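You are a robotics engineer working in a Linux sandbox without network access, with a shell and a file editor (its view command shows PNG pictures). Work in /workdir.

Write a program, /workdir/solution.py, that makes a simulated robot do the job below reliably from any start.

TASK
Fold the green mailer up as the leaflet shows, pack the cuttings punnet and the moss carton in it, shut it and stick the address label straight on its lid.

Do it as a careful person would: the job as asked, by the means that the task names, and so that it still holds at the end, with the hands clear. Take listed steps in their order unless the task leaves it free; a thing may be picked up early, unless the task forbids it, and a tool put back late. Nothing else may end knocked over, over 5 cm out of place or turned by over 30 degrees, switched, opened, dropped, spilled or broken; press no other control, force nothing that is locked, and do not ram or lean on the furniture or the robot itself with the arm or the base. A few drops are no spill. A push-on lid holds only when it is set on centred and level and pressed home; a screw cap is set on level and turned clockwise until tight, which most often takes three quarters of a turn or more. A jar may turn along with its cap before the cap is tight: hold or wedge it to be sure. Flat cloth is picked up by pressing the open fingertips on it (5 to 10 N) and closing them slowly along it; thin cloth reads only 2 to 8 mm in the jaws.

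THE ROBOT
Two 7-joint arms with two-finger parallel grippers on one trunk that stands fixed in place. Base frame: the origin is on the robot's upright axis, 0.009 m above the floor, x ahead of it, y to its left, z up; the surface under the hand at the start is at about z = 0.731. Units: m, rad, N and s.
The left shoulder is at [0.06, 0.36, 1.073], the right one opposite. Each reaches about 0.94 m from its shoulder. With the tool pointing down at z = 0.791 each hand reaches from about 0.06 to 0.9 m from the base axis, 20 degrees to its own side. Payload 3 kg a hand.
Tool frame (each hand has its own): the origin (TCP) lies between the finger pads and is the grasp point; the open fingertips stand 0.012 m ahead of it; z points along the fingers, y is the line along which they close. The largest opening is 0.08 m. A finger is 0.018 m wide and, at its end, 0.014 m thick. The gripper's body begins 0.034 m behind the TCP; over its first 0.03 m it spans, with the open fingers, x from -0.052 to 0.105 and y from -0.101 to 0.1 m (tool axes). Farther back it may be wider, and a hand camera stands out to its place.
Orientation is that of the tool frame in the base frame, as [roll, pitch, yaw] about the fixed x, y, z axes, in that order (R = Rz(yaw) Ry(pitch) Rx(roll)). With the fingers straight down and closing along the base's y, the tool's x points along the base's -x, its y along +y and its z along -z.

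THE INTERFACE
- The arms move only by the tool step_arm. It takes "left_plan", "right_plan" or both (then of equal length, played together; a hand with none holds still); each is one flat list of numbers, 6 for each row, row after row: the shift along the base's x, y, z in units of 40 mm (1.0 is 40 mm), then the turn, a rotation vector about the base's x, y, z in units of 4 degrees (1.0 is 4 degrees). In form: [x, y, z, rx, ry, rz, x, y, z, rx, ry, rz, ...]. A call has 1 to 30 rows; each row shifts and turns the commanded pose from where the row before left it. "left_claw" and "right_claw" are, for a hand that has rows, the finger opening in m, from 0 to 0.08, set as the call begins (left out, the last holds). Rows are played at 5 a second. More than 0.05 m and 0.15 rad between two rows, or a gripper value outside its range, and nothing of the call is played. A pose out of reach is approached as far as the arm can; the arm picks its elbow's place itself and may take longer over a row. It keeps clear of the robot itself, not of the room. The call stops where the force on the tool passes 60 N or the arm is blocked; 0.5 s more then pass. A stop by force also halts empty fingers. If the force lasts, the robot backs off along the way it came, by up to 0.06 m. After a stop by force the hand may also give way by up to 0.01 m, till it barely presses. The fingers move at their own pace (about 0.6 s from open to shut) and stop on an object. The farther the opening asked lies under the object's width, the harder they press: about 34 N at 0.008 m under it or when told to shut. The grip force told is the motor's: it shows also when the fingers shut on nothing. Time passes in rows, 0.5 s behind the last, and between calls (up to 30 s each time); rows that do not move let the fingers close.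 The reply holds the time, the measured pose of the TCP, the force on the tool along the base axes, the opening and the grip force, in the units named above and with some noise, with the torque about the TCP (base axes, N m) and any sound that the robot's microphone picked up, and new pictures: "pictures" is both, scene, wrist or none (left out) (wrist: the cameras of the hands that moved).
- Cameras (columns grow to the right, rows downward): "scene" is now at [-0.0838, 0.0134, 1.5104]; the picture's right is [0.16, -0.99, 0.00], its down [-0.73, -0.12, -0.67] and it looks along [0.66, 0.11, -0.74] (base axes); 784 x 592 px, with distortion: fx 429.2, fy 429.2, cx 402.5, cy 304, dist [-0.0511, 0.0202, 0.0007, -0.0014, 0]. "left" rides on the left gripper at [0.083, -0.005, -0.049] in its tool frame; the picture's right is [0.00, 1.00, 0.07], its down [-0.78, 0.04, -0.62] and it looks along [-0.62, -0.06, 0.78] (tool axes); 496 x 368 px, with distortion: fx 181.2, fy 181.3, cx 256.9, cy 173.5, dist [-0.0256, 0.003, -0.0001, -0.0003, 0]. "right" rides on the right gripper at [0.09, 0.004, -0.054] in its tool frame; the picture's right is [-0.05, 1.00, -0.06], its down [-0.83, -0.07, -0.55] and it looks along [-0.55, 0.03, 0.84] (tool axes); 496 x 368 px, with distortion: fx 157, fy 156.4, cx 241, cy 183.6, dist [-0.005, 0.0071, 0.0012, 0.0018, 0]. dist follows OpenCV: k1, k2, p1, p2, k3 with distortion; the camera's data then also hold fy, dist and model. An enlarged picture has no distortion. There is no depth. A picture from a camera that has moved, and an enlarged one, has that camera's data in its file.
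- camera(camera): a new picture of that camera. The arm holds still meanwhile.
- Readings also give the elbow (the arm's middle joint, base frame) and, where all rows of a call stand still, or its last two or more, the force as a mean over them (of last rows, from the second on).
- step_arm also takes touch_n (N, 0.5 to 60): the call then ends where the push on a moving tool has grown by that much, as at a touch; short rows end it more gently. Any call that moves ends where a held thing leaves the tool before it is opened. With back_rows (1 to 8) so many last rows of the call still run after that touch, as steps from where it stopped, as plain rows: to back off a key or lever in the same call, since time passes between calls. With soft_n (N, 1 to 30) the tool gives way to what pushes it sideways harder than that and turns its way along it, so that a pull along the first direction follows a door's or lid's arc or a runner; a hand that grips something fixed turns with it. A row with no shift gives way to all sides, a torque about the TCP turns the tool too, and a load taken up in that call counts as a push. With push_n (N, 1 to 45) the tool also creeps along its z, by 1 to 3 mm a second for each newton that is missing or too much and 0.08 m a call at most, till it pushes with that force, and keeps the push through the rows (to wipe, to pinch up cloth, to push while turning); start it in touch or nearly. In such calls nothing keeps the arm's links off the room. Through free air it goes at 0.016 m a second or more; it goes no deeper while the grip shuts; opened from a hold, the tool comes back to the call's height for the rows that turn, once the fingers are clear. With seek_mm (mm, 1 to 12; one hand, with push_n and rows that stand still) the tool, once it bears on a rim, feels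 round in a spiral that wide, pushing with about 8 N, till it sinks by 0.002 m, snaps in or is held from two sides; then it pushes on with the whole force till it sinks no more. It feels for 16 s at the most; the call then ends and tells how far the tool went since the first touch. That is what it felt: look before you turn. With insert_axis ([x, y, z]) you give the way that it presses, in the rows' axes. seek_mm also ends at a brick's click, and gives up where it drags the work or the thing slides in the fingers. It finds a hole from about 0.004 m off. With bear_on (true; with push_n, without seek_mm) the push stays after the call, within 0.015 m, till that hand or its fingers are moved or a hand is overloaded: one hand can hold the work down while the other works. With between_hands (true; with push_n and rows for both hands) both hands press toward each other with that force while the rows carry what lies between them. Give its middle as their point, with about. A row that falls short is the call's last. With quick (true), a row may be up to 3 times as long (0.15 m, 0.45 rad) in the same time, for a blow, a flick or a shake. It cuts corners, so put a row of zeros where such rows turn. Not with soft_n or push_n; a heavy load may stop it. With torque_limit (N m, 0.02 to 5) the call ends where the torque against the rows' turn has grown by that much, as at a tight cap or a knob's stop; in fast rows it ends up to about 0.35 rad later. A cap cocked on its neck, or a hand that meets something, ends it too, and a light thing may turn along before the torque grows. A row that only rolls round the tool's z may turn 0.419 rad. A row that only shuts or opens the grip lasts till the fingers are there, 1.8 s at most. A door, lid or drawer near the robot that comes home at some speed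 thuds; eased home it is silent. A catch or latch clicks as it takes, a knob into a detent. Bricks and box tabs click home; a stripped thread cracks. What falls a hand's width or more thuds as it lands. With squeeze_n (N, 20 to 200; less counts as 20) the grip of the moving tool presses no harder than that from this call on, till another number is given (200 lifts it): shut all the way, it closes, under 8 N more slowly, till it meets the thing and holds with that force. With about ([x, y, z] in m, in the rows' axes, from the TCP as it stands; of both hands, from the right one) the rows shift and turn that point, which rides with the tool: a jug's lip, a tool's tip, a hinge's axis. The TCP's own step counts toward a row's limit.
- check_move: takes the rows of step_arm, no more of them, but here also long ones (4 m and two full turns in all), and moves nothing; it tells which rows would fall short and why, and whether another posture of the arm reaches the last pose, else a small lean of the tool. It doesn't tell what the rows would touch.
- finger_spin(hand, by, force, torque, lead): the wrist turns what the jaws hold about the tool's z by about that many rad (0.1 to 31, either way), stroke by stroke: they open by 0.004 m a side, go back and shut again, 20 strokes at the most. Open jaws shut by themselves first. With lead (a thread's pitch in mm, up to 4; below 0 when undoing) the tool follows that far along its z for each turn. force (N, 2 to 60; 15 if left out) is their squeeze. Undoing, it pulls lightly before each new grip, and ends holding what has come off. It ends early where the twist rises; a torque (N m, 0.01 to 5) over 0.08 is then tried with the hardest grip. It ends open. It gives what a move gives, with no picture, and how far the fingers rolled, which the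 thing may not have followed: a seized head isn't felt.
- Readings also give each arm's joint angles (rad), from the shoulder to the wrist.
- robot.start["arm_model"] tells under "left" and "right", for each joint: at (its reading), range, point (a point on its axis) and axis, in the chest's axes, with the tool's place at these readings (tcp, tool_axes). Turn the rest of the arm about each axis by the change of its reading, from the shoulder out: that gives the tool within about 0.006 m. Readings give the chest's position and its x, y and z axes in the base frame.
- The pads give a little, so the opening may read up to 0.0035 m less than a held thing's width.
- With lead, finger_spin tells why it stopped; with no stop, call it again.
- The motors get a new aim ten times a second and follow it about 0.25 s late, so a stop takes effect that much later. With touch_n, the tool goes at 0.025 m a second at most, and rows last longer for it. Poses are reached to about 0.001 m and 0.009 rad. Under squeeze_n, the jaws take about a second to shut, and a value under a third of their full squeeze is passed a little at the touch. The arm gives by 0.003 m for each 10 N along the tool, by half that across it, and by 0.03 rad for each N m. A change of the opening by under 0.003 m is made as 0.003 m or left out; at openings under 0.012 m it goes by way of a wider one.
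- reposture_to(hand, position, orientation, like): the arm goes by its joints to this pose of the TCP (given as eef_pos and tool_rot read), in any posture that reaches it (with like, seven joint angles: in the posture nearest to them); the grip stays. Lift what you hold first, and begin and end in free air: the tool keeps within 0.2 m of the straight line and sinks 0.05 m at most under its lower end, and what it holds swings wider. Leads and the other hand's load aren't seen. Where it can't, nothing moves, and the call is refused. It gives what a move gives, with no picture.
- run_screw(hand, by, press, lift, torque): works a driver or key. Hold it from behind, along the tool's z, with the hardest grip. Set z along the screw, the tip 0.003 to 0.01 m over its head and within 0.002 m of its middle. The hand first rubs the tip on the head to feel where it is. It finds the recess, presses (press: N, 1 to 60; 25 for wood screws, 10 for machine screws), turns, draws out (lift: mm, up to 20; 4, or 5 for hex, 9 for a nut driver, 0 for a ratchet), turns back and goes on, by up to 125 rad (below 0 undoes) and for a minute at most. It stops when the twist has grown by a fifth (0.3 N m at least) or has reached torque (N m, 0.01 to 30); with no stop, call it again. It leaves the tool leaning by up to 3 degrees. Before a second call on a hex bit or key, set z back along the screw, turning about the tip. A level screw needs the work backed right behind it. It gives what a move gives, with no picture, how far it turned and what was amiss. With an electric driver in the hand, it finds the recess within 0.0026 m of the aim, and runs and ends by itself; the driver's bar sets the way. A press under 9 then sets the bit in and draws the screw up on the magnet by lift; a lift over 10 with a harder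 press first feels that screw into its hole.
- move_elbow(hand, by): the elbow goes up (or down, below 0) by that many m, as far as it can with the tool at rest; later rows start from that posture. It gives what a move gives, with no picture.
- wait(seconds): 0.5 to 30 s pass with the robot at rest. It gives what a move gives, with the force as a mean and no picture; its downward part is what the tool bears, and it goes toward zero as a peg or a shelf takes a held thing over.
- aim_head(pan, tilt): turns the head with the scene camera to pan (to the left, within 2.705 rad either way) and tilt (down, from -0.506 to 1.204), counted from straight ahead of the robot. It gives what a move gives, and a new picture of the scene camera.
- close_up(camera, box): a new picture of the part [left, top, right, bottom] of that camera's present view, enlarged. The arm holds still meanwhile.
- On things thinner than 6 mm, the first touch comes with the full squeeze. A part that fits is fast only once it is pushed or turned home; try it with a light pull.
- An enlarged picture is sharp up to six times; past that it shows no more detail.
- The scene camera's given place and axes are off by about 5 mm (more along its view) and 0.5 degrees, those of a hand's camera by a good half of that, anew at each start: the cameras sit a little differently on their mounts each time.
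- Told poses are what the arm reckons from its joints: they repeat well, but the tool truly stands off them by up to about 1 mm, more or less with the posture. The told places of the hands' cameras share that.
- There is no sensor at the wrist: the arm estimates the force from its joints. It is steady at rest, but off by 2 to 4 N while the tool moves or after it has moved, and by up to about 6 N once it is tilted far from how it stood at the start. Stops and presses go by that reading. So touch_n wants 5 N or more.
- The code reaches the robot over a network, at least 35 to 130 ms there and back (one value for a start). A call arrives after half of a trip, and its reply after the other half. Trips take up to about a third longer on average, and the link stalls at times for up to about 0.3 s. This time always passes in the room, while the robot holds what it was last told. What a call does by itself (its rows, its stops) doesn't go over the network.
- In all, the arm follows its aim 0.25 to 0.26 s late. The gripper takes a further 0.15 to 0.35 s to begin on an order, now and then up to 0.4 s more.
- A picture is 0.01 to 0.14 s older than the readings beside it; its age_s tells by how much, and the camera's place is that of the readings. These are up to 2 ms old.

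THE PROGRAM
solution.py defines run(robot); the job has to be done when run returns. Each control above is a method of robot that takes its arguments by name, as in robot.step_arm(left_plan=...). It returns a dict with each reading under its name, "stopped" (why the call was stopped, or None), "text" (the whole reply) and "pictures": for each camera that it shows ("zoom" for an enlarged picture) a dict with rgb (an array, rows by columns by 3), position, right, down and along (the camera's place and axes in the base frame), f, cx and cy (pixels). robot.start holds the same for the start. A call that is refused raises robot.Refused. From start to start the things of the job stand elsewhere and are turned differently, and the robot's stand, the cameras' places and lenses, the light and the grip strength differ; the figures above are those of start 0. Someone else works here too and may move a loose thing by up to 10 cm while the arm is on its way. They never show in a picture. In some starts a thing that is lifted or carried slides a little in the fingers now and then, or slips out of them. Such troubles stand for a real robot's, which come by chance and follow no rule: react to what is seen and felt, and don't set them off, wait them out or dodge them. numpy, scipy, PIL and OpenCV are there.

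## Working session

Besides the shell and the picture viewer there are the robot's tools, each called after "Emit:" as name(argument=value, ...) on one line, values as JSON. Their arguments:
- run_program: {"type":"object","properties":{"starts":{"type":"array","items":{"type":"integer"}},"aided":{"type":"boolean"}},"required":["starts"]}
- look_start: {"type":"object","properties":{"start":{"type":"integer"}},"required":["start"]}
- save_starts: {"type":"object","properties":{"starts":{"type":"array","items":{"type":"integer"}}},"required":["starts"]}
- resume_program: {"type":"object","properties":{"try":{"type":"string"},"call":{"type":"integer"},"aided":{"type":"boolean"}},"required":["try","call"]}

Start 0 reads:
time_s: 0.0
left_eef_pos: [0.499, 0.377, 1.0541]
left_tool_rot: [3.141, 0.0, -3.14]
left_force: [0.0, 0.0, 0.0]
left_moment: [0.0, 0.0, 0.0]
left_opening: 0.08
left_grasp_force: 0.1
left_joint angles: [-0.056, -0.305, 0.017, 2.449, 0.005, 1.0, -0.042]
left_elbow: [0.0439, 0.3582, 1.3991]
right_eef_pos: [0.5419, -0.1561, 0.9859]
right_tool_rot: [3.141, 0.0, -3.142]
right_force: [0.0, 0.0, 0.0]
right_moment: [0.0, 0.0, 0.0]
right_opening: 0.08
right_grasp_force: 0.0
right_joint angles: [0.318, 0.035, 0.084, 2.262, -0.003, 0.846, 0.401]
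right_elbow: [0.1459, -0.3251, 1.3861]
chest position: [-0.0001, -0.0002, 1.0731]
chest axes: [[1.0, -0.0001, 0.0], [0.0001, 1.0, 0.0], [0.0, 0.0, 1.0]]
head pan, tilt: [0.166, 0.834]
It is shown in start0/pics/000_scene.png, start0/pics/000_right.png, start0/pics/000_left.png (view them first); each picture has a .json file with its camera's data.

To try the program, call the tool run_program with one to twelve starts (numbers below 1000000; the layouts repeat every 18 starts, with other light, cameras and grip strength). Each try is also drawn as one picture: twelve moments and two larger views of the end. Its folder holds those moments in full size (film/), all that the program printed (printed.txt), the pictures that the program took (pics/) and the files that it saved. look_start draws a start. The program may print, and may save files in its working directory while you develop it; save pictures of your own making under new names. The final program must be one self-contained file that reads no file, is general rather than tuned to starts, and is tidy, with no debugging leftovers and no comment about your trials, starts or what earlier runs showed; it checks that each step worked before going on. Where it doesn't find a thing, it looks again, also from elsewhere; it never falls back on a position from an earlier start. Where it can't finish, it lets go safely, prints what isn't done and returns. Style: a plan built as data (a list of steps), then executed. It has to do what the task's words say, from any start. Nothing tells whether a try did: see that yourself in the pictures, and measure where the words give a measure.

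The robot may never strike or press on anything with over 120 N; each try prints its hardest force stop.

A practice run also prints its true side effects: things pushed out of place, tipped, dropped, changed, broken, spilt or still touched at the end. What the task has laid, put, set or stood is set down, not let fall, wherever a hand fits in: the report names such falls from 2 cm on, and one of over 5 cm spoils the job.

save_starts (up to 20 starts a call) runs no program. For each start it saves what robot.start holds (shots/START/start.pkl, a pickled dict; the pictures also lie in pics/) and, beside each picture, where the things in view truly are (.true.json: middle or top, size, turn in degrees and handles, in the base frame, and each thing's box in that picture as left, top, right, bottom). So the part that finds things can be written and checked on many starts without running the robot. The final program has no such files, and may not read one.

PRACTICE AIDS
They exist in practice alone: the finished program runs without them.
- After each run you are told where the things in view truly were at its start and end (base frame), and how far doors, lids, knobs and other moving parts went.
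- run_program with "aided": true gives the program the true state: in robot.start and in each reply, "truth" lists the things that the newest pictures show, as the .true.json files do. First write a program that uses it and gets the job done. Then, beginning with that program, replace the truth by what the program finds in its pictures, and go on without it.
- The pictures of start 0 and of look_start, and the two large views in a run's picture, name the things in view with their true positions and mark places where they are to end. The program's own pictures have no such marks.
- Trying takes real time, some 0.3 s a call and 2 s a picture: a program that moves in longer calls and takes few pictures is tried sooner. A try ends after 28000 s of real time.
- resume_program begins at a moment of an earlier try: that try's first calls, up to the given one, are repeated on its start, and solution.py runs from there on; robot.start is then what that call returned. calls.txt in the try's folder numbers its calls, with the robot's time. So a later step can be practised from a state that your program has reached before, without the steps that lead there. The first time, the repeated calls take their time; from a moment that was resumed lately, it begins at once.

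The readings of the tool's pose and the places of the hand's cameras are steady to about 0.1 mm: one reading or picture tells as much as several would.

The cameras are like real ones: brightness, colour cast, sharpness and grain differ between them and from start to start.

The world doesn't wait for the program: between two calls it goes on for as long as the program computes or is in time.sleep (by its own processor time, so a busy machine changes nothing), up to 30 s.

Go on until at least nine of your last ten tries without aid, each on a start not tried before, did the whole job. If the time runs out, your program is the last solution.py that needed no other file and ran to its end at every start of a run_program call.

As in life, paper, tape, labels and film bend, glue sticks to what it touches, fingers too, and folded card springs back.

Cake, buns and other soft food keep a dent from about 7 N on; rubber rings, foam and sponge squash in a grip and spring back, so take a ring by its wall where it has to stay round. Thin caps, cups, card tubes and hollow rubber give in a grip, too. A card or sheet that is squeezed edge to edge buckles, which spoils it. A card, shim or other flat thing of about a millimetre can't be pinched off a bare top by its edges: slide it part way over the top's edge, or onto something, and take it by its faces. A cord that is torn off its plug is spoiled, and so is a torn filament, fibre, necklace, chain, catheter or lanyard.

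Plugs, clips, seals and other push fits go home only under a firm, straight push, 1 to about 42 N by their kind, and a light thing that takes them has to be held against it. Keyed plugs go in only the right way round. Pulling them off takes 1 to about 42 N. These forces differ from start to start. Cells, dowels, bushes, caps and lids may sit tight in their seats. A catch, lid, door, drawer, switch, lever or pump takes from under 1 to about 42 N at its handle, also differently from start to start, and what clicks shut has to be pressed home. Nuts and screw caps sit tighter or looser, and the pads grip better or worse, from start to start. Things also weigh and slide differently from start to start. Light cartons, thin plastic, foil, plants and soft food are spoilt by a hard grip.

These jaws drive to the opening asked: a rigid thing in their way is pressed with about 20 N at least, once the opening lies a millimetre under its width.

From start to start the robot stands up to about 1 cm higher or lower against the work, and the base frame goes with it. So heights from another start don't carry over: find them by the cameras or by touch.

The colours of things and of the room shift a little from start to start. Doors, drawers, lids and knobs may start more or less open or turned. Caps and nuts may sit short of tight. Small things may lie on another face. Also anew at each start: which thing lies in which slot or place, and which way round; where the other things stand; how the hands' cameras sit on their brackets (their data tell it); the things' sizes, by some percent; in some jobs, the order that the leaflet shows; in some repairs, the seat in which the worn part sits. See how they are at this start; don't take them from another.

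```bash
cd /workdir && ls -laR . | head -50 && cat start0/pics/*.json && nproc && free -g && python3 -c "import cv2, scipy, numpy; print(cv2.__version__, scipy.__version__, numpy.__version__)"
```

```text
.:
total 16
drwxr-xr-x  4 agent agent 4096 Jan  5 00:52 .
drwxr-xr-x 22 root  root  4096 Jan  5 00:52 ..
drwxr-xr-x  2 agent agent 4096 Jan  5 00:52 pics
drwxr-xr-x  3 agent agent 4096 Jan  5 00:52 start0

./pics:
total 8
drwxr-xr-x 2 agent agent 4096 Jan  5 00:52 .
drwxr-xr-x 4 agent agent 4096 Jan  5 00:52 ..

./start0:
total 12
drwxr-xr-x 3 agent agent 4096 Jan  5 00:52 .
drwxr-xr-x 4 agent agent 4096 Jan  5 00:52 ..
drwxr-xr-x 2 agent agent 4096 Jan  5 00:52 pics

./start0/pics:
total 1200
drwxr-xr-x 2 agent agent   4096 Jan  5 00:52 .
drwxr-xr-x 3 agent agent   4096 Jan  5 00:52 ..
-rw-r--r-- 1 agent agent    278 Jan  1  1970 000_left.json
-rw-r--r-- 1 agent agent 286006 Jan  1  1970 000_left.png
-rw-r--r-- 1 agent agent    273 Jan  1  1970 000_right.json
-rw-r--r-- 1 agent agent 281083 Jan  1  1970 000_right.png
-rw-r--r-- 1 agent agent    278 Jan  1  1970 000_scene.json
-rw-r--r-- 1 agent agent 636363 Jan  1  1970 000_scene.png
{"position": [0.4164, 0.3706, 1.1033], "right": [0.0022, 0.9975, -0.0697], "down": [0.7836, 0.0416, 0.6198], "along": [0.6212, -0.0561, -0.7816], "f": 181.2, "cx": 256.9, "cy": 173.5, "fy": 181.3, "dist": [-0.0256, 0.003, -0.0001, -0.0003, 0], "model": "radial", "age_s": 0.097}{"position": [0.4526, -0.1533, 1.041], "right": [0.0473, 0.997, 0.0614], "down": [0.8352, -0.0732, 0.545], "along": [0.5478, 0.0255, -0.8362], "f": 157.0, "cx": 241.0, "cy": 183.6, "fy": 156.4, "dist": [-0.005, 0.0071, 0.0012, 0.0018, 0], "model": "radial", "age_s": 0.116}{"position": [-0.0838, 0.0134, 1.5104], "right": [0.1644, -0.9864, 0.0], "down": [-0.7311, -0.1218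, -0.6713], "along": [0.6621, 0.1103, -0.7412], "f": 429.2, "cx": 402.5, "cy": 304.0, "fy": 429.2, "dist": [-0.0511, 0.0202, 0.0007, -0.0014, 0], "model": "radial", "age_s": 0.097}2
               total        used        free      shared  buff/cache   available
Mem:               3           0           3           0           0           3
Swap:              0           0           0
4.12.0 1.16.1 2.3.5
```

View /workdir/start0/pics/000_scene.png

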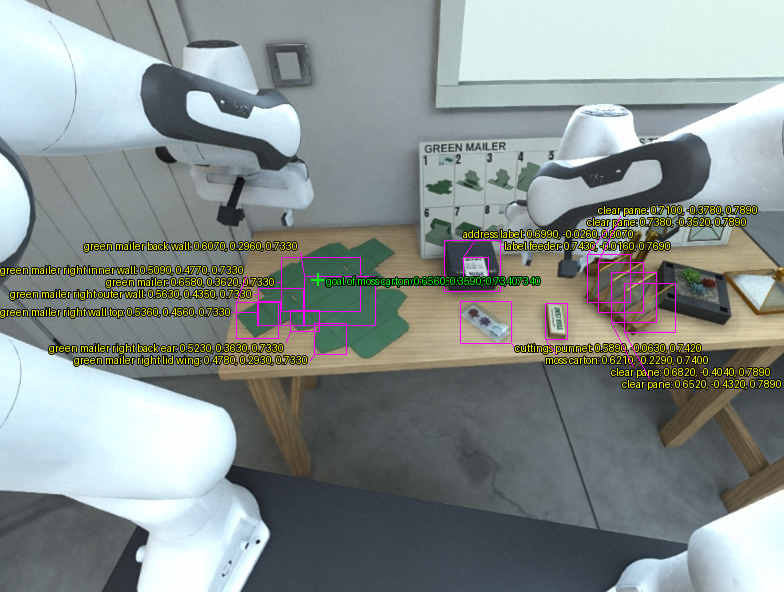

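View /workdir/start0/pics/000_right.png

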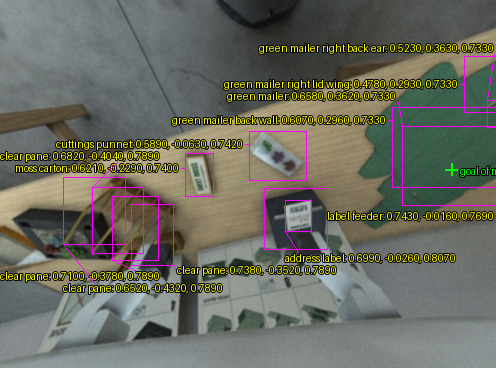

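View /workdir/start0/pics/000_left.png

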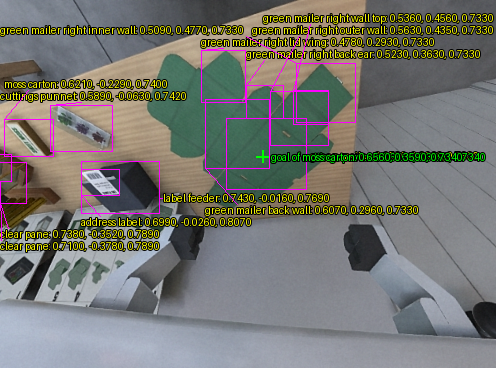

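Emit:
save_starts(starts=[0,1,2,3,4,5,6,7,8,9,10,11,12,13,14,15,16,17])

```text
shots/0: start.pkl, pics/000_scene.true.json, pics/000_right.true.json, pics/000_left.true.json
shots/1: start.pkl, pics/000_scene.true.json, pics/000_right.true.json, pics/000_left.true.json
shots/2: start.pkl, pics/000_scene.true.json, pics/000_right.true.json, pics/000_left.true.json
shots/3: start.pkl, pics/000_scene.true.json, pics/000_right.true.json, pics/000_left.true.json
shots/4: start.pkl, pics/000_scene.true.json, pics/000_right.true.json, pics/000_left.true.json
shots/5: start.pkl, pics/000_scene.true.json, pics/000_right.true.json, pics/000_left.true.json
shots/6: start.pkl, pics/000_scene.true.json, pics/000_right.true.json, pics/000_left.true.json
shots/7: start.pkl, pics/000_scene.true.json, pics/000_right.true.json, pics/000_left.true.json
shots/8: start.pkl, pics/000_scene.true.json, pics/000_right.true.json, pics/000_left.true.json
shots/9: start.pkl, pics/000_scene.true.json, pics/000_right.true.json, pics/000_left.true.json
shots/10: start.pkl, pics/000_scene.true.json, pics/000_right.true.json, pics/000_left.true.json
shots/11: start.pkl, pics/000_scene.true.json, pics/000_right.true.json, pics/000_left.true.json
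shots/12: start.pkl, pics/000_scene.true.json, pics/000_right.true.json, pics/000_left.true.json
shots/13: start.pkl, pics/000_scene.true.json, pics/000_right.true.json, pics/000_left.true.json
shots/14: start.pkl, pics/000_scene.true.json, pics/000_right.true.json, pics/000_left.true.json
shots/15: start.pkl, pics/000_scene.true.json, pics/000_right.true.json, pics/000_left.true.json
shots/16: start.pkl, pics/000_scene.true.json, pics/000_right.true.json, pics/000_left.true.json
shots/17: start.pkl, pics/000_scene.true.json, pics/000_right.true.json, pics/000_left.true.json
```

```bash
cd /workdir && ls -R shots | head -30; cat shots/0/pics/*scene.true.json
```

```text
shots:
0
1
10
11
12
13
14
15
16
17
2
3
4
5
6
7
8
9

shots/0:
pics
start.pkl

shots/0/pics:
000_left.json
000_left.png
000_left.true.json
000_right.json
000_right.png
{"time_s": 0.0, "things": [{"name": "green mailer", "centre": [0.658, 0.362, 0.733], "size": [0.176, 0.103, 0.003], "yaw": 142.0, "tilt": 0, "foot_top_z": [0.731, 0.734], "box": [281, 257, 360, 311]}, {"name": "cuttings punnet", "centre": [0.589, -0.063, 0.742], "size": [0.115, 0.046, 0.022], "yaw": 52.0, "tilt": 0, "foot_top_z": [0.731, 0.753], "box": [460, 301, 511, 343]}, {"name": "green mailer inside", "top": [0.656, 0.359, 0.734], "size": [0.132, 0.076], "yaw": 142.0}, {"name": "moss carton", "centre": [0.621, -0.229, 0.74], "size": [0.095, 0.038, 0.018], "yaw": -178.0, "tilt": 0, "foot_top_z": [0.731, 0.749], "box": [545, 303, 567, 339]}, {"name": "address label", "centre": [0.699, -0.026, 0.807], "size": [0.052, 0.076, 0.0], "yaw": -78.0, "tilt": 0, "foot_top_z": [0.806, 0.807], "box": [463, 257, 488, 279]}, {"name": "green mailer right back ear", "centre": [0.523, 0.363, 0.733], "handles": [[0.512, 0.376, 0.733]], "moves": "turns",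 "axis": [0.61, 0.79, 0.0], "pivot": [0.54, 0.347, 0.733], "now": 0.0, "shut_open": [90.0, 0.0], "box": [290, 310, 319, 331]}, {"name": "label feeder", "centre": [0.743, -0.016, 0.769], "size": [0.12, 0.118, 0.075], "yaw": -78.0, "tilt": 0, "foot_top_z": [0.731, 0.806], "box": [444, 240, 500, 291]}, {"name": "green mailer right lid wing", "centre": [0.478, 0.293, 0.733], "handles": [[0.454, 0.299, 0.733]], "moves": "turns", "axis": [0.61, 0.79, 0.0], "pivot": [0.498, 0.28, 0.733], "now": 0.0, "shut_open": [90.0, 0.0], "box": [314, 323, 346, 354]}, {"name": "green mailer right outer wall", "centre": [0.563, 0.435, 0.733], "moves": "turns", "axis": [0.61, 0.79, 0.0], "pivot": [0.588, 0.416, 0.733], "now": -0.0, "shut_open": [90.0, 0.0], "box": [258, 288, 303, 325]}, {"name": "green mailer right wall top", "centre": [0.536, 0.456, 0.733], "moves": "turns", "axis": [0.61, 0.79, 0.0], "pivot": [0.538, 0.454, 0.733], "now": -0.0, "shut_open": [90.0, 0.0], "box": [257, 301, 280, 325]}, {"name": "green mailer right inner wall", "centre": [0.509, 0.477, 0.733], "handles": [[0.49, 0.491, 0.733]], "moves": "turns", "axis": [0.61, 0.79, 0.0], "pivot": [0.533, 0.458, 0.733], "now": -0.0, "shut_open": [90.0, 0.0], "box": [236, 302, 278, 338]}, {"name": "clear pane", "centre": [0.738, -0.352, 0.789], "size": [0.111, 0.003, 0.103], "yaw": -47.0, "tilt": 2, "foot_top_z": [0.737, 0.841], "box": [587, 254, 630, 302]}, {"name": "clear pane", "centre": [0.71, -0.378, 0.789], "size": [0.111, 0.003, 0.103], "yaw": -47.0, "tilt": 2, "foot_top_z": [0.737, 0.841], "box": [598, 262, 643, 312]}, {"name": "clear pane", "centre": [0.682, -0.404, 0.789], "size": [0.111, 0.003, 0.103], "yaw": -47.0, "tilt": 2, "foot_top_z": [0.737, 0.841], "box": [611, 272, 656, 322]}, {"name": "green mailer back wall",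 "centre": [0.607, 0.296, 0.733], "moves": "turns", "axis": [-0.79, 0.61, 0.0], "pivot": [0.627, 0.321, 0.733], "now": -0.0, "shut_open": [90.0, 0.0], "box": [304, 276, 375, 325]}, {"name": "clear pane", "centre": [0.652, -0.432, 0.789], "size": [0.111, 0.003, 0.103], "yaw": -47.0, "tilt": 2, "foot_top_z": [0.737, 0.841], "box": [624, 283, 675, 332]}]}
```

```bash
cd /workdir && python3 -c "
import json,glob
for s in range(18):
    seen={}
    for c in ['scene','left','right']:
        for t in json.load(open(f'shots/{s}/pics/000_{c}.true.json'))['things']:
            seen[t['name']]=t
    print('---',s)
    for n in sorted(seen):
        t=dict(seen[n]); t.pop('box',None)
        if s<2 or n in('green mailer','cuttings punnet','moss carton','address label','label feeder','green mailer inside'): print(' ',t)
    print([n for n in seen if 'green mailer' not in n])
"
python3 -c "
from PIL import Image
for k in range(3):
    W=Image.new('RGB',(784*2,592*3))
    for i in range(6):
        W.paste(Image.open(f'/workdir/shots/{k*6+i}/pics/000_scene.png'),(784*(i%2),592*(i//2)))
    W.save(f'/tmp/m{k}.png')
"
```

```text
--- 0
  {'name': 'address label', 'centre': [0.699, -0.026, 0.807], 'size': [0.052, 0.076, 0.0], 'yaw': -78.0, 'tilt': 0, 'foot_top_z': [0.806, 0.807]}
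  {'name': 'clear pane', 'centre': [0.652, -0.432, 0.789], 'size': [0.111, 0.003, 0.103], 'yaw': -47.0, 'tilt': 2, 'foot_top_z': [0.737, 0.841]}
  {'name': 'cuttings punnet', 'centre': [0.589, -0.063, 0.742], 'size': [0.115, 0.046, 0.022], 'yaw': 52.0, 'tilt': 0, 'foot_top_z': [0.731, 0.753]}
  {'name': 'green mailer', 'centre': [0.658, 0.362, 0.733], 'size': [0.176, 0.103, 0.003], 'yaw': 142.0, 'tilt': 0, 'foot_top_z': [0.731, 0.734]}
  {'name': 'green mailer back wall', 'centre': [0.607, 0.296, 0.733], 'moves': 'turns', 'axis': [-0.79, 0.61, 0.0], 'pivot': [0.627, 0.321, 0.733], 'now': -0.0, 'shut_open': [90.0, 0.0]}
  {'name': 'green mailer inside', 'top': [0.656, 0.359, 0.734], 'size': [0.132, 0.076], 'yaw': 142.0}
  {'name': 'green mailer right back ear', 'centre': [0.523, 0.363, 0.733], 'handles': [[0.512, 0.376, 0.733]], 'moves': 'turns', 'axis': [0.61, 0.79, 0.0], 'pivot': [0.54, 0.347, 0.733], 'now': 0.0, 'shut_open': [90.0, 0.0]}
  {'name': 'green mailer right inner wall', 'centre': [0.509, 0.477, 0.733], 'handles': [[0.49, 0.491, 0.733]], 'moves': 'turns', 'axis': [0.61, 0.79, 0.0], 'pivot': [0.533, 0.458, 0.733], 'now': -0.0, 'shut_open': [90.0, 0.0]}
  {'name': 'green mailer right lid wing', 'centre': [0.478, 0.293, 0.733], 'handles': [[0.454, 0.299, 0.733]], 'moves': 'turns', 'axis': [0.61, 0.79, 0.0], 'pivot': [0.498, 0.28, 0.733], 'now': 0.0, 'shut_open': [90.0, 0.0]}
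  {'name': 'green mailer right outer wall', 'centre': [0.563, 0.435, 0.733], 'moves': 'turns', 'axis': [0.61, 0.79, 0.0], 'pivot': [0.588, 0.416, 0.733], 'now': -0.0, 'shut_open': [90.0, 0.0]}
  {'name': 'green mailer right wall top', 'centre': [0.536, 0.456, 0.733], 'moves': 'turns', 'axis': [0.61, 0.79, 0.0], 'pivot': [0.538, 0.454, 0.733], 'now': -0.0, 'shut_open': [90.0, 0.0]}
  {'name': 'label feeder', 'centre': [0.743, -0.016, 0.769], 'size': [0.12, 0.118, 0.075], 'yaw': -78.0, 'tilt': 0, 'foot_top_z': [0.731, 0.806]}
  {'name': 'moss carton', 'centre': [0.621, -0.229, 0.74], 'size': [0.095, 0.038, 0.018], 'yaw': -178.0, 'tilt': 0, 'foot_top_z': [0.731, 0.749]}
['cuttings punnet', 'moss carton', 'address label', 'label feeder', 'clear pane']
--- 1
  {'name': 'address label', 'centre': [0.491, -0.254, 0.81], 'size': [0.052, 0.076, 0.0], 'yaw': -81.0, 'tilt': 0, 'foot_top_z': [0.809, 0.811]}
  {'name': 'clear pane', 'centre': [0.295, -0.527, 0.793], 'size': [0.112, 0.003, 0.103], 'yaw': -138.0, 'tilt': 2, 'foot_top_z': [0.741, 0.844]}
  {'name': 'cuttings punnet', 'centre': [0.497, -0.423, 0.746], 'size': [0.115, 0.046, 0.022], 'yaw': -39.0, 'tilt': 0, 'foot_top_z': [0.735, 0.757]}
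  {'name': 'green mailer', 'centre': [0.487, 0.145, 0.736], 'size': [0.176, 0.103, 0.003], 'yaw': -99.0, 'tilt': 0, 'foot_top_z': [0.735, 0.738]}
  {'name': 'green mailer back wall', 'centre': [0.57, 0.131, 0.736], 'moves': 'turns', 'axis': [-0.16, -0.99, 0.0], 'pivot': [0.538, 0.136, 0.736], 'now': -0.0, 'shut_open': [90.0, 0.0]}
  {'name': 'green mailer inside', 'top': [0.491, 0.144, 0.738], 'size': [0.132, 0.076], 'yaw': -99.0}
  {'name': 'green mailer left back ear', 'centre': [0.585, 0.238, 0.736], 'handles': [[0.584, 0.255, 0.736]], 'moves': 'turns', 'axis': [0.99, -0.16, 0.0], 'pivot': [0.584, 0.215, 0.736], 'now': 0.0, 'shut_open': [90.0, 0.0]}
  {'name': 'green mailer left lid wing', 'centre': [0.666, 0.217, 0.736], 'handles': [[0.679, 0.238, 0.736]], 'moves': 'turns', 'axis': [0.99, -0.16, 0.0], 'pivot': [0.661, 0.194, 0.736], 'now': 0.0, 'shut_open': [90.0, 0.0]}
  {'name': 'green mailer left outer wall', 'centre': [0.507, 0.263, 0.736], 'moves': 'turns', 'axis': [0.99, -0.16, 0.0], 'pivot': [0.502, 0.232, 0.736], 'now': -0.0, 'shut_open': [90.0, 0.0]}
  {'name': 'green mailer lid', 'centre': [0.65, 0.118, 0.736], 'moves': 'turns', 'axis': [-0.16, -0.99, 0.0], 'pivot': [0.6, 0.126, 0.736], 'now': -0.0, 'shut_open': [90.0, 0.0]}
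  {'name': 'green mailer right inner wall', 'centre': [0.457, -0.042, 0.736], 'handles': [[0.453, -0.065, 0.736]], 'moves': 'turns', 'axis': [-0.99, 0.16, 0.0], 'pivot': [0.462, -0.011, 0.736], 'now': -0.0, 'shut_open': [90.0, 0.0]}
  {'name': 'green mailer right wall top', 'centre': [0.463, -0.008, 0.736], 'moves': 'turns', 'axis': [-0.99, 0.16, 0.0], 'pivot': [0.463, -0.005, 0.736], 'now': -0.0, 'shut_open': [90.0, 0.0]}
  {'name': 'label feeder', 'centre': [0.536, -0.247, 0.772], 'size': [0.12, 0.118, 0.075], 'yaw': -81.0, 'tilt': 0, 'foot_top_z': [0.735, 0.81]}
  {'name': 'light switch rocker', 'centre': [0.873, 0.11, 1.188], 'handles': [[0.873, 0.109, 1.167]], 'moves': 'turns', 'axis': [-0.21, -0.98, 0.0], 'pivot': [0.874, 0.109, 1.188], 'now': 7.0, 'shut_open': [-7.0, 7.0]}
  {'name': 'mailer leaflet', 'centre': [0.689, -0.357, 0.876], 'size': [0.42, 0.155, 0.283], 'yaw': -103.0, 'tilt': 0, 'foot_top_z': [0.735, 1.018]}
  {'name': 'moss carton', 'centre': [0.371, -0.183, 0.743], 'size': [0.102, 0.041, 0.017], 'yaw': 68.0, 'tilt': 0, 'foot_top_z': [0.735, 0.752]}
['cuttings punnet', 'moss carton', 'address label', 'label feeder', 'mailer leaflet', 'light switch rocker', 'clear pane']
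--- 2
  {'name': 'address label', 'centre': [0.593, 0.098, 0.825], 'size': [0.052, 0.076, 0.0], 'yaw': -69.0, 'tilt': 0, 'foot_top_z': [0.825, 0.826]}
  {'name': 'cuttings punnet', 'centre': [0.54, -0.066, 0.761], 'size': [0.115, 0.046, 0.022], 'yaw': 41.0, 'tilt': 0, 'foot_top_z': [0.75, 0.772]}
  {'name': 'green mailer', 'centre': [0.566, 0.419, 0.751], 'size': [0.176, 0.103, 0.003], 'yaw': -59.0, 'tilt': 0, 'foot_top_z': [0.75, 0.753]}
  {'name': 'green mailer inside', 'top': [0.57, 0.421, 0.753], 'size': [0.132, 0.076], 'yaw': -59.0}
  {'name': 'label feeder', 'centre': [0.635, 0.114, 0.787], 'size': [0.12, 0.118, 0.075], 'yaw': -69.0, 'tilt': 0, 'foot_top_z': [0.75, 0.825]}
  {'name': 'moss carton', 'centre': [0.483, 0.06, 0.759], 'size': [0.101, 0.041, 0.017], 'yaw': 93.0, 'tilt': 0, 'foot_top_z': [0.75, 0.767]}
['cuttings punnet', 'moss carton', 'address label', 'label feeder']
--- 3
  {'name': 'address label', 'centre': [0.535, -0.141, 0.823], 'size': [0.052, 0.076, 0.0], 'yaw': -109.0, 'tilt': 0, 'foot_top_z': [0.823, 0.824]}
  {'name': 'cuttings punnet', 'centre': [0.42, -0.282, 0.759], 'size': [0.115, 0.046, 0.022], 'yaw': 1.0, 'tilt': 0, 'foot_top_z': [0.748, 0.77]}
  {'name': 'green mailer', 'centre': [0.595, 0.172, 0.749], 'size': [0.176, 0.103, 0.003], 'yaw': -5.0, 'tilt': 0, 'foot_top_z': [0.748, 0.751]}
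  {'name': 'green mailer inside', 'top': [0.595, 0.176, 0.751], 'size': [0.132, 0.076], 'yaw': -5.0}
  {'name': 'label feeder', 'centre': [0.578, -0.155, 0.785], 'size': [0.12, 0.118, 0.075], 'yaw': -109.0, 'tilt': 0, 'foot_top_z': [0.748, 0.823]}
  {'name': 'moss carton', 'centre': [0.423, -0.09, 0.756], 'size': [0.104, 0.042, 0.016], 'yaw': -154.0, 'tilt': 0, 'foot_top_z': [0.748, 0.764]}
['cuttings punnet', 'moss carton', 'address label', 'label feeder', 'mailer leaflet', 'clear pane']
--- 4
  {'name': 'address label', 'centre': [0.687, 0.115, 0.818], 'size': [0.052, 0.076, 0.0], 'yaw': -53.0, 'tilt': 0, 'foot_top_z': [0.817, 0.818]}
  {'name': 'cuttings punnet', 'centre': [0.711, -0.023, 0.754], 'size': [0.115, 0.046, 0.022], 'yaw': -146.0, 'tilt': 0, 'foot_top_z': [0.743, 0.765]}
  {'name': 'green mailer', 'centre': [0.574, 0.393, 0.744], 'size': [0.176, 0.103, 0.003], 'yaw': -55.0, 'tilt': 0, 'foot_top_z': [0.743, 0.746]}
  {'name': 'green mailer inside', 'top': [0.578, 0.396, 0.746], 'size': [0.132, 0.076], 'yaw': -55.0}
  {'name': 'label feeder', 'centre': [0.723, 0.142, 0.78], 'size': [0.12, 0.118, 0.075], 'yaw': -53.0, 'tilt': 0, 'foot_top_z': [0.743, 0.818]}
  {'name': 'moss carton', 'centre': [0.586, 0.096, 0.751], 'size': [0.102, 0.041, 0.017], 'yaw': 122.0, 'tilt': 0, 'foot_top_z': [0.743, 0.759]}
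['cuttings punnet', 'moss carton', 'address label', 'label feeder', 'mailer leaflet', 'clear pane']
--- 5
  {'name': 'address label', 'centre': [0.543, -0.083, 0.81], 'size': [0.052, 0.076, 0.0], 'yaw': -71.0, 'tilt': 0, 'foot_top_z': [0.809, 0.81]}
  {'name': 'cuttings punnet', 'centre': [0.576, 0.036, 0.745], 'size': [0.115, 0.046, 0.022], 'yaw': -162.0, 'tilt': 0, 'foot_top_z': [0.734, 0.756]}
  {'name': 'green mailer', 'centre': [0.608, 0.361, 0.736], 'size': [0.176, 0.103, 0.003], 'yaw': -168.0, 'tilt': 0, 'foot_top_z': [0.734, 0.737]}
  {'name': 'green mailer inside', 'top': [0.609, 0.357, 0.737], 'size': [0.132, 0.076], 'yaw': -168.0}
  {'name': 'label feeder', 'centre': [0.586, -0.068, 0.772], 'size': [0.12, 0.118, 0.075], 'yaw': -71.0, 'tilt': 0, 'foot_top_z': [0.734, 0.809]}
  {'name': 'moss carton', 'centre': [0.51, -0.251, 0.743], 'size': [0.106, 0.042, 0.018], 'yaw': -84.0, 'tilt': 0, 'foot_top_z': [0.734, 0.752]}
['cuttings punnet', 'moss carton', 'address label', 'label feeder', 'mailer leaflet']
--- 6
  {'name': 'address label', 'centre': [0.586, -0.029, 0.825], 'size': [0.052, 0.076, 0.0], 'yaw': -77.0, 'tilt': 0, 'foot_top_z': [0.824, 0.825]}
  {'name': 'cuttings punnet', 'centre': [0.467, 0.021, 0.76], 'size': [0.115, 0.046, 0.022], 'yaw': -71.0, 'tilt': 0, 'foot_top_z': [0.749, 0.771]}
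  {'name': 'green mailer', 'centre': [0.575, 0.301, 0.751], 'size': [0.176, 0.103, 0.003], 'yaw': -103.0, 'tilt': 0, 'foot_top_z': [0.749, 0.752]}
  {'name': 'green mailer inside', 'top': [0.579, 0.3, 0.752], 'size': [0.132, 0.076], 'yaw': -103.0}
  {'name': 'label feeder', 'centre': [0.63, -0.019, 0.787], 'size': [0.12, 0.118, 0.075], 'yaw': -77.0, 'tilt': 0, 'foot_top_z': [0.749, 0.824]}
  {'name': 'moss carton', 'centre': [0.635, -0.192, 0.758], 'size': [0.095, 0.038, 0.018], 'yaw': 95.0, 'tilt': 0, 'foot_top_z': [0.749, 0.767]}
['cuttings punnet', 'moss carton', 'address label', 'label feeder']
--- 7
  {'name': 'address label', 'centre': [0.639, -0.115, 0.823], 'size': [0.052, 0.076, 0.0], 'yaw': -100.0, 'tilt': 0, 'foot_top_z': [0.822, 0.824]}
  {'name': 'cuttings punnet', 'centre': [0.53, -0.154, 0.759], 'size': [0.115, 0.046, 0.022], 'yaw': -137.0, 'tilt': 0, 'foot_top_z': [0.748, 0.77]}
  {'name': 'green mailer', 'centre': [0.586, 0.196, 0.749], 'size': [0.176, 0.103, 0.003], 'yaw': -103.0, 'tilt': 0, 'foot_top_z': [0.748, 0.751]}
  {'name': 'green mailer inside', 'top': [0.59, 0.195, 0.751], 'size': [0.132, 0.076], 'yaw': -103.0}
  {'name': 'label feeder', 'centre': [0.683, -0.123, 0.785], 'size': [0.12, 0.118, 0.075], 'yaw': -100.0, 'tilt': 0, 'foot_top_z': [0.748, 0.823]}
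  {'name': 'moss carton', 'centre': [0.512, -0.287, 0.756], 'size': [0.099, 0.04, 0.017], 'yaw': 88.0, 'tilt': 0, 'foot_top_z': [0.748, 0.764]}
['cuttings punnet', 'moss carton', 'address label', 'corner post', 'clear pane', 'label feeder']
--- 8
  {'name': 'address label', 'centre': [0.612, 0.047, 0.808], 'size': [0.052, 0.076, 0.0], 'yaw': -92.0, 'tilt': 0, 'foot_top_z': [0.807, 0.808]}
  {'name': 'cuttings punnet', 'centre': [0.488, 0.037, 0.743], 'size': [0.115, 0.046, 0.022], 'yaw': 1.0, 'tilt': 0, 'foot_top_z': [0.732, 0.754]}
  {'name': 'green mailer', 'centre': [0.573, 0.37, 0.734], 'size': [0.176, 0.103, 0.003], 'yaw': 31.0, 'tilt': 0, 'foot_top_z': [0.732, 0.735]}
  {'name': 'green mailer inside', 'top': [0.571, 0.373, 0.735], 'size': [0.132, 0.076], 'yaw': 31.0}
  {'name': 'label feeder', 'centre': [0.657, 0.046, 0.77], 'size': [0.12, 0.118, 0.075], 'yaw': -92.0, 'tilt': 0, 'foot_top_z': [0.732, 0.807]}
  {'name': 'moss carton', 'centre': [0.493, -0.136, 0.741], 'size': [0.098, 0.039, 0.016], 'yaw': 11.0, 'tilt': 0, 'foot_top_z': [0.732, 0.749]}
['cuttings punnet', 'moss carton', 'address label', 'label feeder', 'mailer leaflet', 'corner post']
--- 9
  {'name': 'address label', 'centre': [0.472, -0.237, 0.818], 'size': [0.052, 0.076, 0.0], 'yaw': -121.0, 'tilt': 0, 'foot_top_z': [0.817, 0.818]}
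  {'name': 'cuttings punnet', 'centre': [0.427, -0.384, 0.753], 'size': [0.115, 0.046, 0.022], 'yaw': 6.0, 'tilt': 0, 'foot_top_z': [0.742, 0.764]}
  {'name': 'green mailer', 'centre': [0.603, 0.159, 0.744], 'size': [0.176, 0.103, 0.003], 'yaw': 151.0, 'tilt': 0, 'foot_top_z': [0.742, 0.745]}
  {'name': 'green mailer inside', 'top': [0.601, 0.156, 0.745], 'size': [0.132, 0.076], 'yaw': 151.0}
  {'name': 'label feeder', 'centre': [0.51, -0.26, 0.78], 'size': [0.12, 0.118, 0.075], 'yaw': -121.0, 'tilt': 0, 'foot_top_z': [0.742, 0.817]}
  {'name': 'moss carton', 'centre': [0.389, -0.173, 0.75], 'size': [0.104, 0.042, 0.016], 'yaw': 57.0, 'tilt': 0, 'foot_top_z': [0.742, 0.758]}
['cuttings punnet', 'moss carton', 'address label', 'label feeder']
--- 10
  {'name': 'address label', 'centre': [0.58, -0.035, 0.809], 'size': [0.052, 0.076, 0.0], 'yaw': -79.0, 'tilt': 0, 'foot_top_z': [0.809, 0.81]}
  {'name': 'cuttings punnet', 'centre': [0.517, -0.144, 0.745], 'size': [0.115, 0.046, 0.022], 'yaw': -30.0, 'tilt': 0, 'foot_top_z': [0.734, 0.756]}
  {'name': 'green mailer', 'centre': [0.5, 0.23, 0.735], 'size': [0.176, 0.103, 0.003], 'yaw': -94.0, 'tilt': 0, 'foot_top_z': [0.734, 0.737]}
  {'name': 'green mailer inside', 'top': [0.504, 0.23, 0.737], 'size': [0.132, 0.076], 'yaw': -94.0}
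  {'name': 'label feeder', 'centre': [0.624, -0.026, 0.771], 'size': [0.12, 0.118, 0.075], 'yaw': -79.0, 'tilt': 0, 'foot_top_z': [0.734, 0.809]}
  {'name': 'moss carton', 'centre': [0.69, -0.217, 0.742], 'size': [0.1, 0.04, 0.017], 'yaw': 16.0, 'tilt': 0, 'foot_top_z': [0.734, 0.751]}
['cuttings punnet', 'moss carton', 'address label', 'light switch rocker', 'label feeder']
--- 11
  {'name': 'address label', 'centre': [0.545, -0.132, 0.814], 'size': [0.052, 0.076, 0.0], 'yaw': -110.0, 'tilt': 0, 'foot_top_z': [0.813, 0.814]}
  {'name': 'cuttings punnet', 'centre': [0.477, -0.307, 0.75], 'size': [0.115, 0.046, 0.022], 'yaw': 91.0, 'tilt': 0, 'foot_top_z': [0.739, 0.761]}
  {'name': 'green mailer', 'centre': [0.526, 0.129, 0.74], 'size': [0.176, 0.103, 0.003], 'yaw': -50.0, 'tilt': 0, 'foot_top_z': [0.739, 0.742]}
  {'name': 'green mailer inside', 'top': [0.529, 0.132, 0.742], 'size': [0.132, 0.076], 'yaw': -50.0}
  {'name': 'label feeder', 'centre': [0.587, -0.147, 0.776], 'size': [0.12, 0.118, 0.075], 'yaw': -110.0, 'tilt': 0, 'foot_top_z': [0.739, 0.814]}
  {'name': 'moss carton', 'centre': [0.442, -0.07, 0.747], 'size': [0.107, 0.043, 0.017], 'yaw': -162.0, 'tilt': 0, 'foot_top_z': [0.739, 0.756]}
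['cuttings punnet', 'moss carton', 'address label', 'mailer leaflet', 'label feeder', 'light switch rocker']
--- 12
  {'name': 'address label', 'centre': [0.483, -0.06, 0.814], 'size': [0.052, 0.076, 0.0], 'yaw': -102.0, 'tilt': 0, 'foot_top_z': [0.813, 0.814]}
  {'name': 'cuttings punnet', 'centre': [0.349, -0.137, 0.75], 'size': [0.115, 0.046, 0.022], 'yaw': -64.0, 'tilt': 0, 'foot_top_z': [0.739, 0.761]}
  {'name': 'green mailer', 'centre': [0.545, 0.142, 0.74], 'size': [0.176, 0.103, 0.003], 'yaw': 19.0, 'tilt': 0, 'foot_top_z': [0.739, 0.742]}
  {'name': 'green mailer inside', 'top': [0.544, 0.146, 0.742], 'size': [0.132, 0.076], 'yaw': 19.0}
  {'name': 'moss carton', 'centre': [0.497, -0.303, 0.747], 'size': [0.096, 0.038, 0.016], 'yaw': 22.0, 'tilt': 0, 'foot_top_z': [0.739, 0.755]}
['cuttings punnet', 'moss carton', 'address label', 'mailer leaflet', 'light switch rocker']
--- 13
  {'name': 'address label', 'centre': [0.601, -0.139, 0.809], 'size': [0.052, 0.076, 0.0], 'yaw': -72.0, 'tilt': 0, 'foot_top_z': [0.809, 0.81]}
  {'name': 'cuttings punnet', 'centre': [0.489, -0.305, 0.745], 'size': [0.115, 0.046, 0.022], 'yaw': 80.0, 'tilt': 0, 'foot_top_z': [0.734, 0.756]}
  {'name': 'green mailer', 'centre': [0.552, 0.223, 0.736], 'size': [0.176, 0.103, 0.003], 'yaw': -63.0, 'tilt': 0, 'foot_top_z': [0.734, 0.737]}
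  {'name': 'green mailer inside', 'top': [0.555, 0.225, 0.737], 'size': [0.132, 0.076], 'yaw': -63.0}
  {'name': 'moss carton', 'centre': [0.484, -0.133, 0.742], 'size': [0.104, 0.041, 0.017], 'yaw': -157.0, 'tilt': 0, 'foot_top_z': [0.734, 0.751]}
['cuttings punnet', 'moss carton', 'address label', 'mailer leaflet', 'corner post']
--- 14
  {'name': 'address label', 'centre': [0.554, 0.048, 0.823], 'size': [0.052, 0.076, 0.0], 'yaw': -90.0, 'tilt': 0, 'foot_top_z': [0.822, 0.823]}
  {'name': 'cuttings punnet', 'centre': [0.58, -0.101, 0.758], 'size': [0.115, 0.046, 0.022], 'yaw': -164.0, 'tilt': 0, 'foot_top_z': [0.747, 0.769]}
  {'name': 'green mailer', 'centre': [0.447, 0.318, 0.749], 'size': [0.176, 0.103, 0.003], 'yaw': -45.0, 'tilt': 0, 'foot_top_z': [0.747, 0.75]}
  {'name': 'green mailer inside', 'top': [0.45, 0.321, 0.75], 'size': [0.132, 0.076], 'yaw': -45.0}
  {'name': 'label feeder', 'centre': [0.599, 0.048, 0.785], 'size': [0.12, 0.118, 0.075], 'yaw': -90.0, 'tilt': 0, 'foot_top_z': [0.747, 0.822]}
  {'name': 'moss carton', 'centre': [0.454, 0.01, 0.756], 'size': [0.093, 0.037, 0.017], 'yaw': 116.0, 'tilt': 0, 'foot_top_z': [0.747, 0.765]}
['cuttings punnet', 'moss carton', 'address label', 'mailer leaflet', 'label feeder']
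--- 15
  {'name': 'address label', 'centre': [0.457, -0.006, 0.823], 'size': [0.052, 0.076, 0.0], 'yaw': -102.0, 'tilt': 0, 'foot_top_z': [0.822, 0.823]}
  {'name': 'cuttings punnet', 'centre': [0.578, -0.192, 0.759], 'size': [0.115, 0.046, 0.022], 'yaw': 44.0, 'tilt': 0, 'foot_top_z': [0.748, 0.77]}
  {'name': 'green mailer', 'centre': [0.499, 0.314, 0.749], 'size': [0.176, 0.103, 0.003], 'yaw': -103.0, 'tilt': 0, 'foot_top_z': [0.748, 0.751]}
  {'name': 'green mailer inside', 'top': [0.502, 0.313, 0.751], 'size': [0.132, 0.076], 'yaw': -103.0}
  {'name': 'label feeder', 'centre': [0.501, -0.015, 0.785], 'size': [0.12, 0.118, 0.075], 'yaw': -102.0, 'tilt': 0, 'foot_top_z': [0.748, 0.823]}
  {'name': 'moss carton', 'centre': [0.424, -0.246, 0.756], 'size': [0.101, 0.04, 0.016], 'yaw': 100.0, 'tilt': 0, 'foot_top_z': [0.748, 0.764]}
['cuttings punnet', 'moss carton', 'address label', 'mailer leaflet', 'label feeder']
--- 16
  {'name': 'address label', 'centre': [0.566, -0.281, 0.815], 'size': [0.052, 0.076, 0.0], 'yaw': -89.0, 'tilt': 0, 'foot_top_z': [0.814, 0.815]}
  {'name': 'cuttings punnet', 'centre': [0.538, -0.175, 0.75], 'size': [0.115, 0.046, 0.022], 'yaw': 27.0, 'tilt': 0, 'foot_top_z': [0.739, 0.761]}
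  {'name': 'green mailer', 'centre': [0.567, 0.184, 0.741], 'size': [0.176, 0.103, 0.003], 'yaw': -114.0, 'tilt': 0, 'foot_top_z': [0.739, 0.742]}
  {'name': 'green mailer inside', 'top': [0.571, 0.183, 0.742], 'size': [0.132, 0.076], 'yaw': -114.0}
  {'name': 'label feeder', 'centre': [0.611, -0.281, 0.777], 'size': [0.12, 0.118, 0.075], 'yaw': -89.0, 'tilt': 0, 'foot_top_z': [0.739, 0.814]}
  {'name': 'moss carton', 'centre': [0.483, -0.404, 0.748], 'size': [0.093, 0.037, 0.018], 'yaw': -122.0, 'tilt': 0, 'foot_top_z': [0.739, 0.758]}
['cuttings punnet', 'moss carton', 'address label', 'label feeder']
--- 17
  {'name': 'address label', 'centre': [0.579, -0.179, 0.807], 'size': [0.052, 0.076, 0.0], 'yaw': -94.0, 'tilt': 0, 'foot_top_z': [0.807, 0.808]}
  {'name': 'cuttings punnet', 'centre': [0.615, -0.349, 0.743], 'size': [0.115, 0.046, 0.022], 'yaw': 86.0, 'tilt': 0, 'foot_top_z': [0.732, 0.754]}
  {'name': 'green mailer', 'centre': [0.569, 0.121, 0.734], 'size': [0.176, 0.103, 0.003], 'yaw': -100.0, 'tilt': 0, 'foot_top_z': [0.732, 0.735]}
  {'name': 'green mailer inside', 'top': [0.573, 0.12, 0.735], 'size': [0.132, 0.076], 'yaw': -100.0}
  {'name': 'label feeder', 'centre': [0.624, -0.182, 0.77], 'size': [0.12, 0.118, 0.075], 'yaw': -94.0, 'tilt': 0, 'foot_top_z': [0.732, 0.807]}
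  {'name': 'moss carton', 'centre': [0.45, -0.209, 0.741], 'size': [0.099, 0.04, 0.018], 'yaw': 132.0, 'tilt': 0, 'foot_top_z': [0.732, 0.75]}
['cuttings punnet', 'moss carton', 'address label', 'label feeder', 'mailer leaflet', 'clear pane']
```

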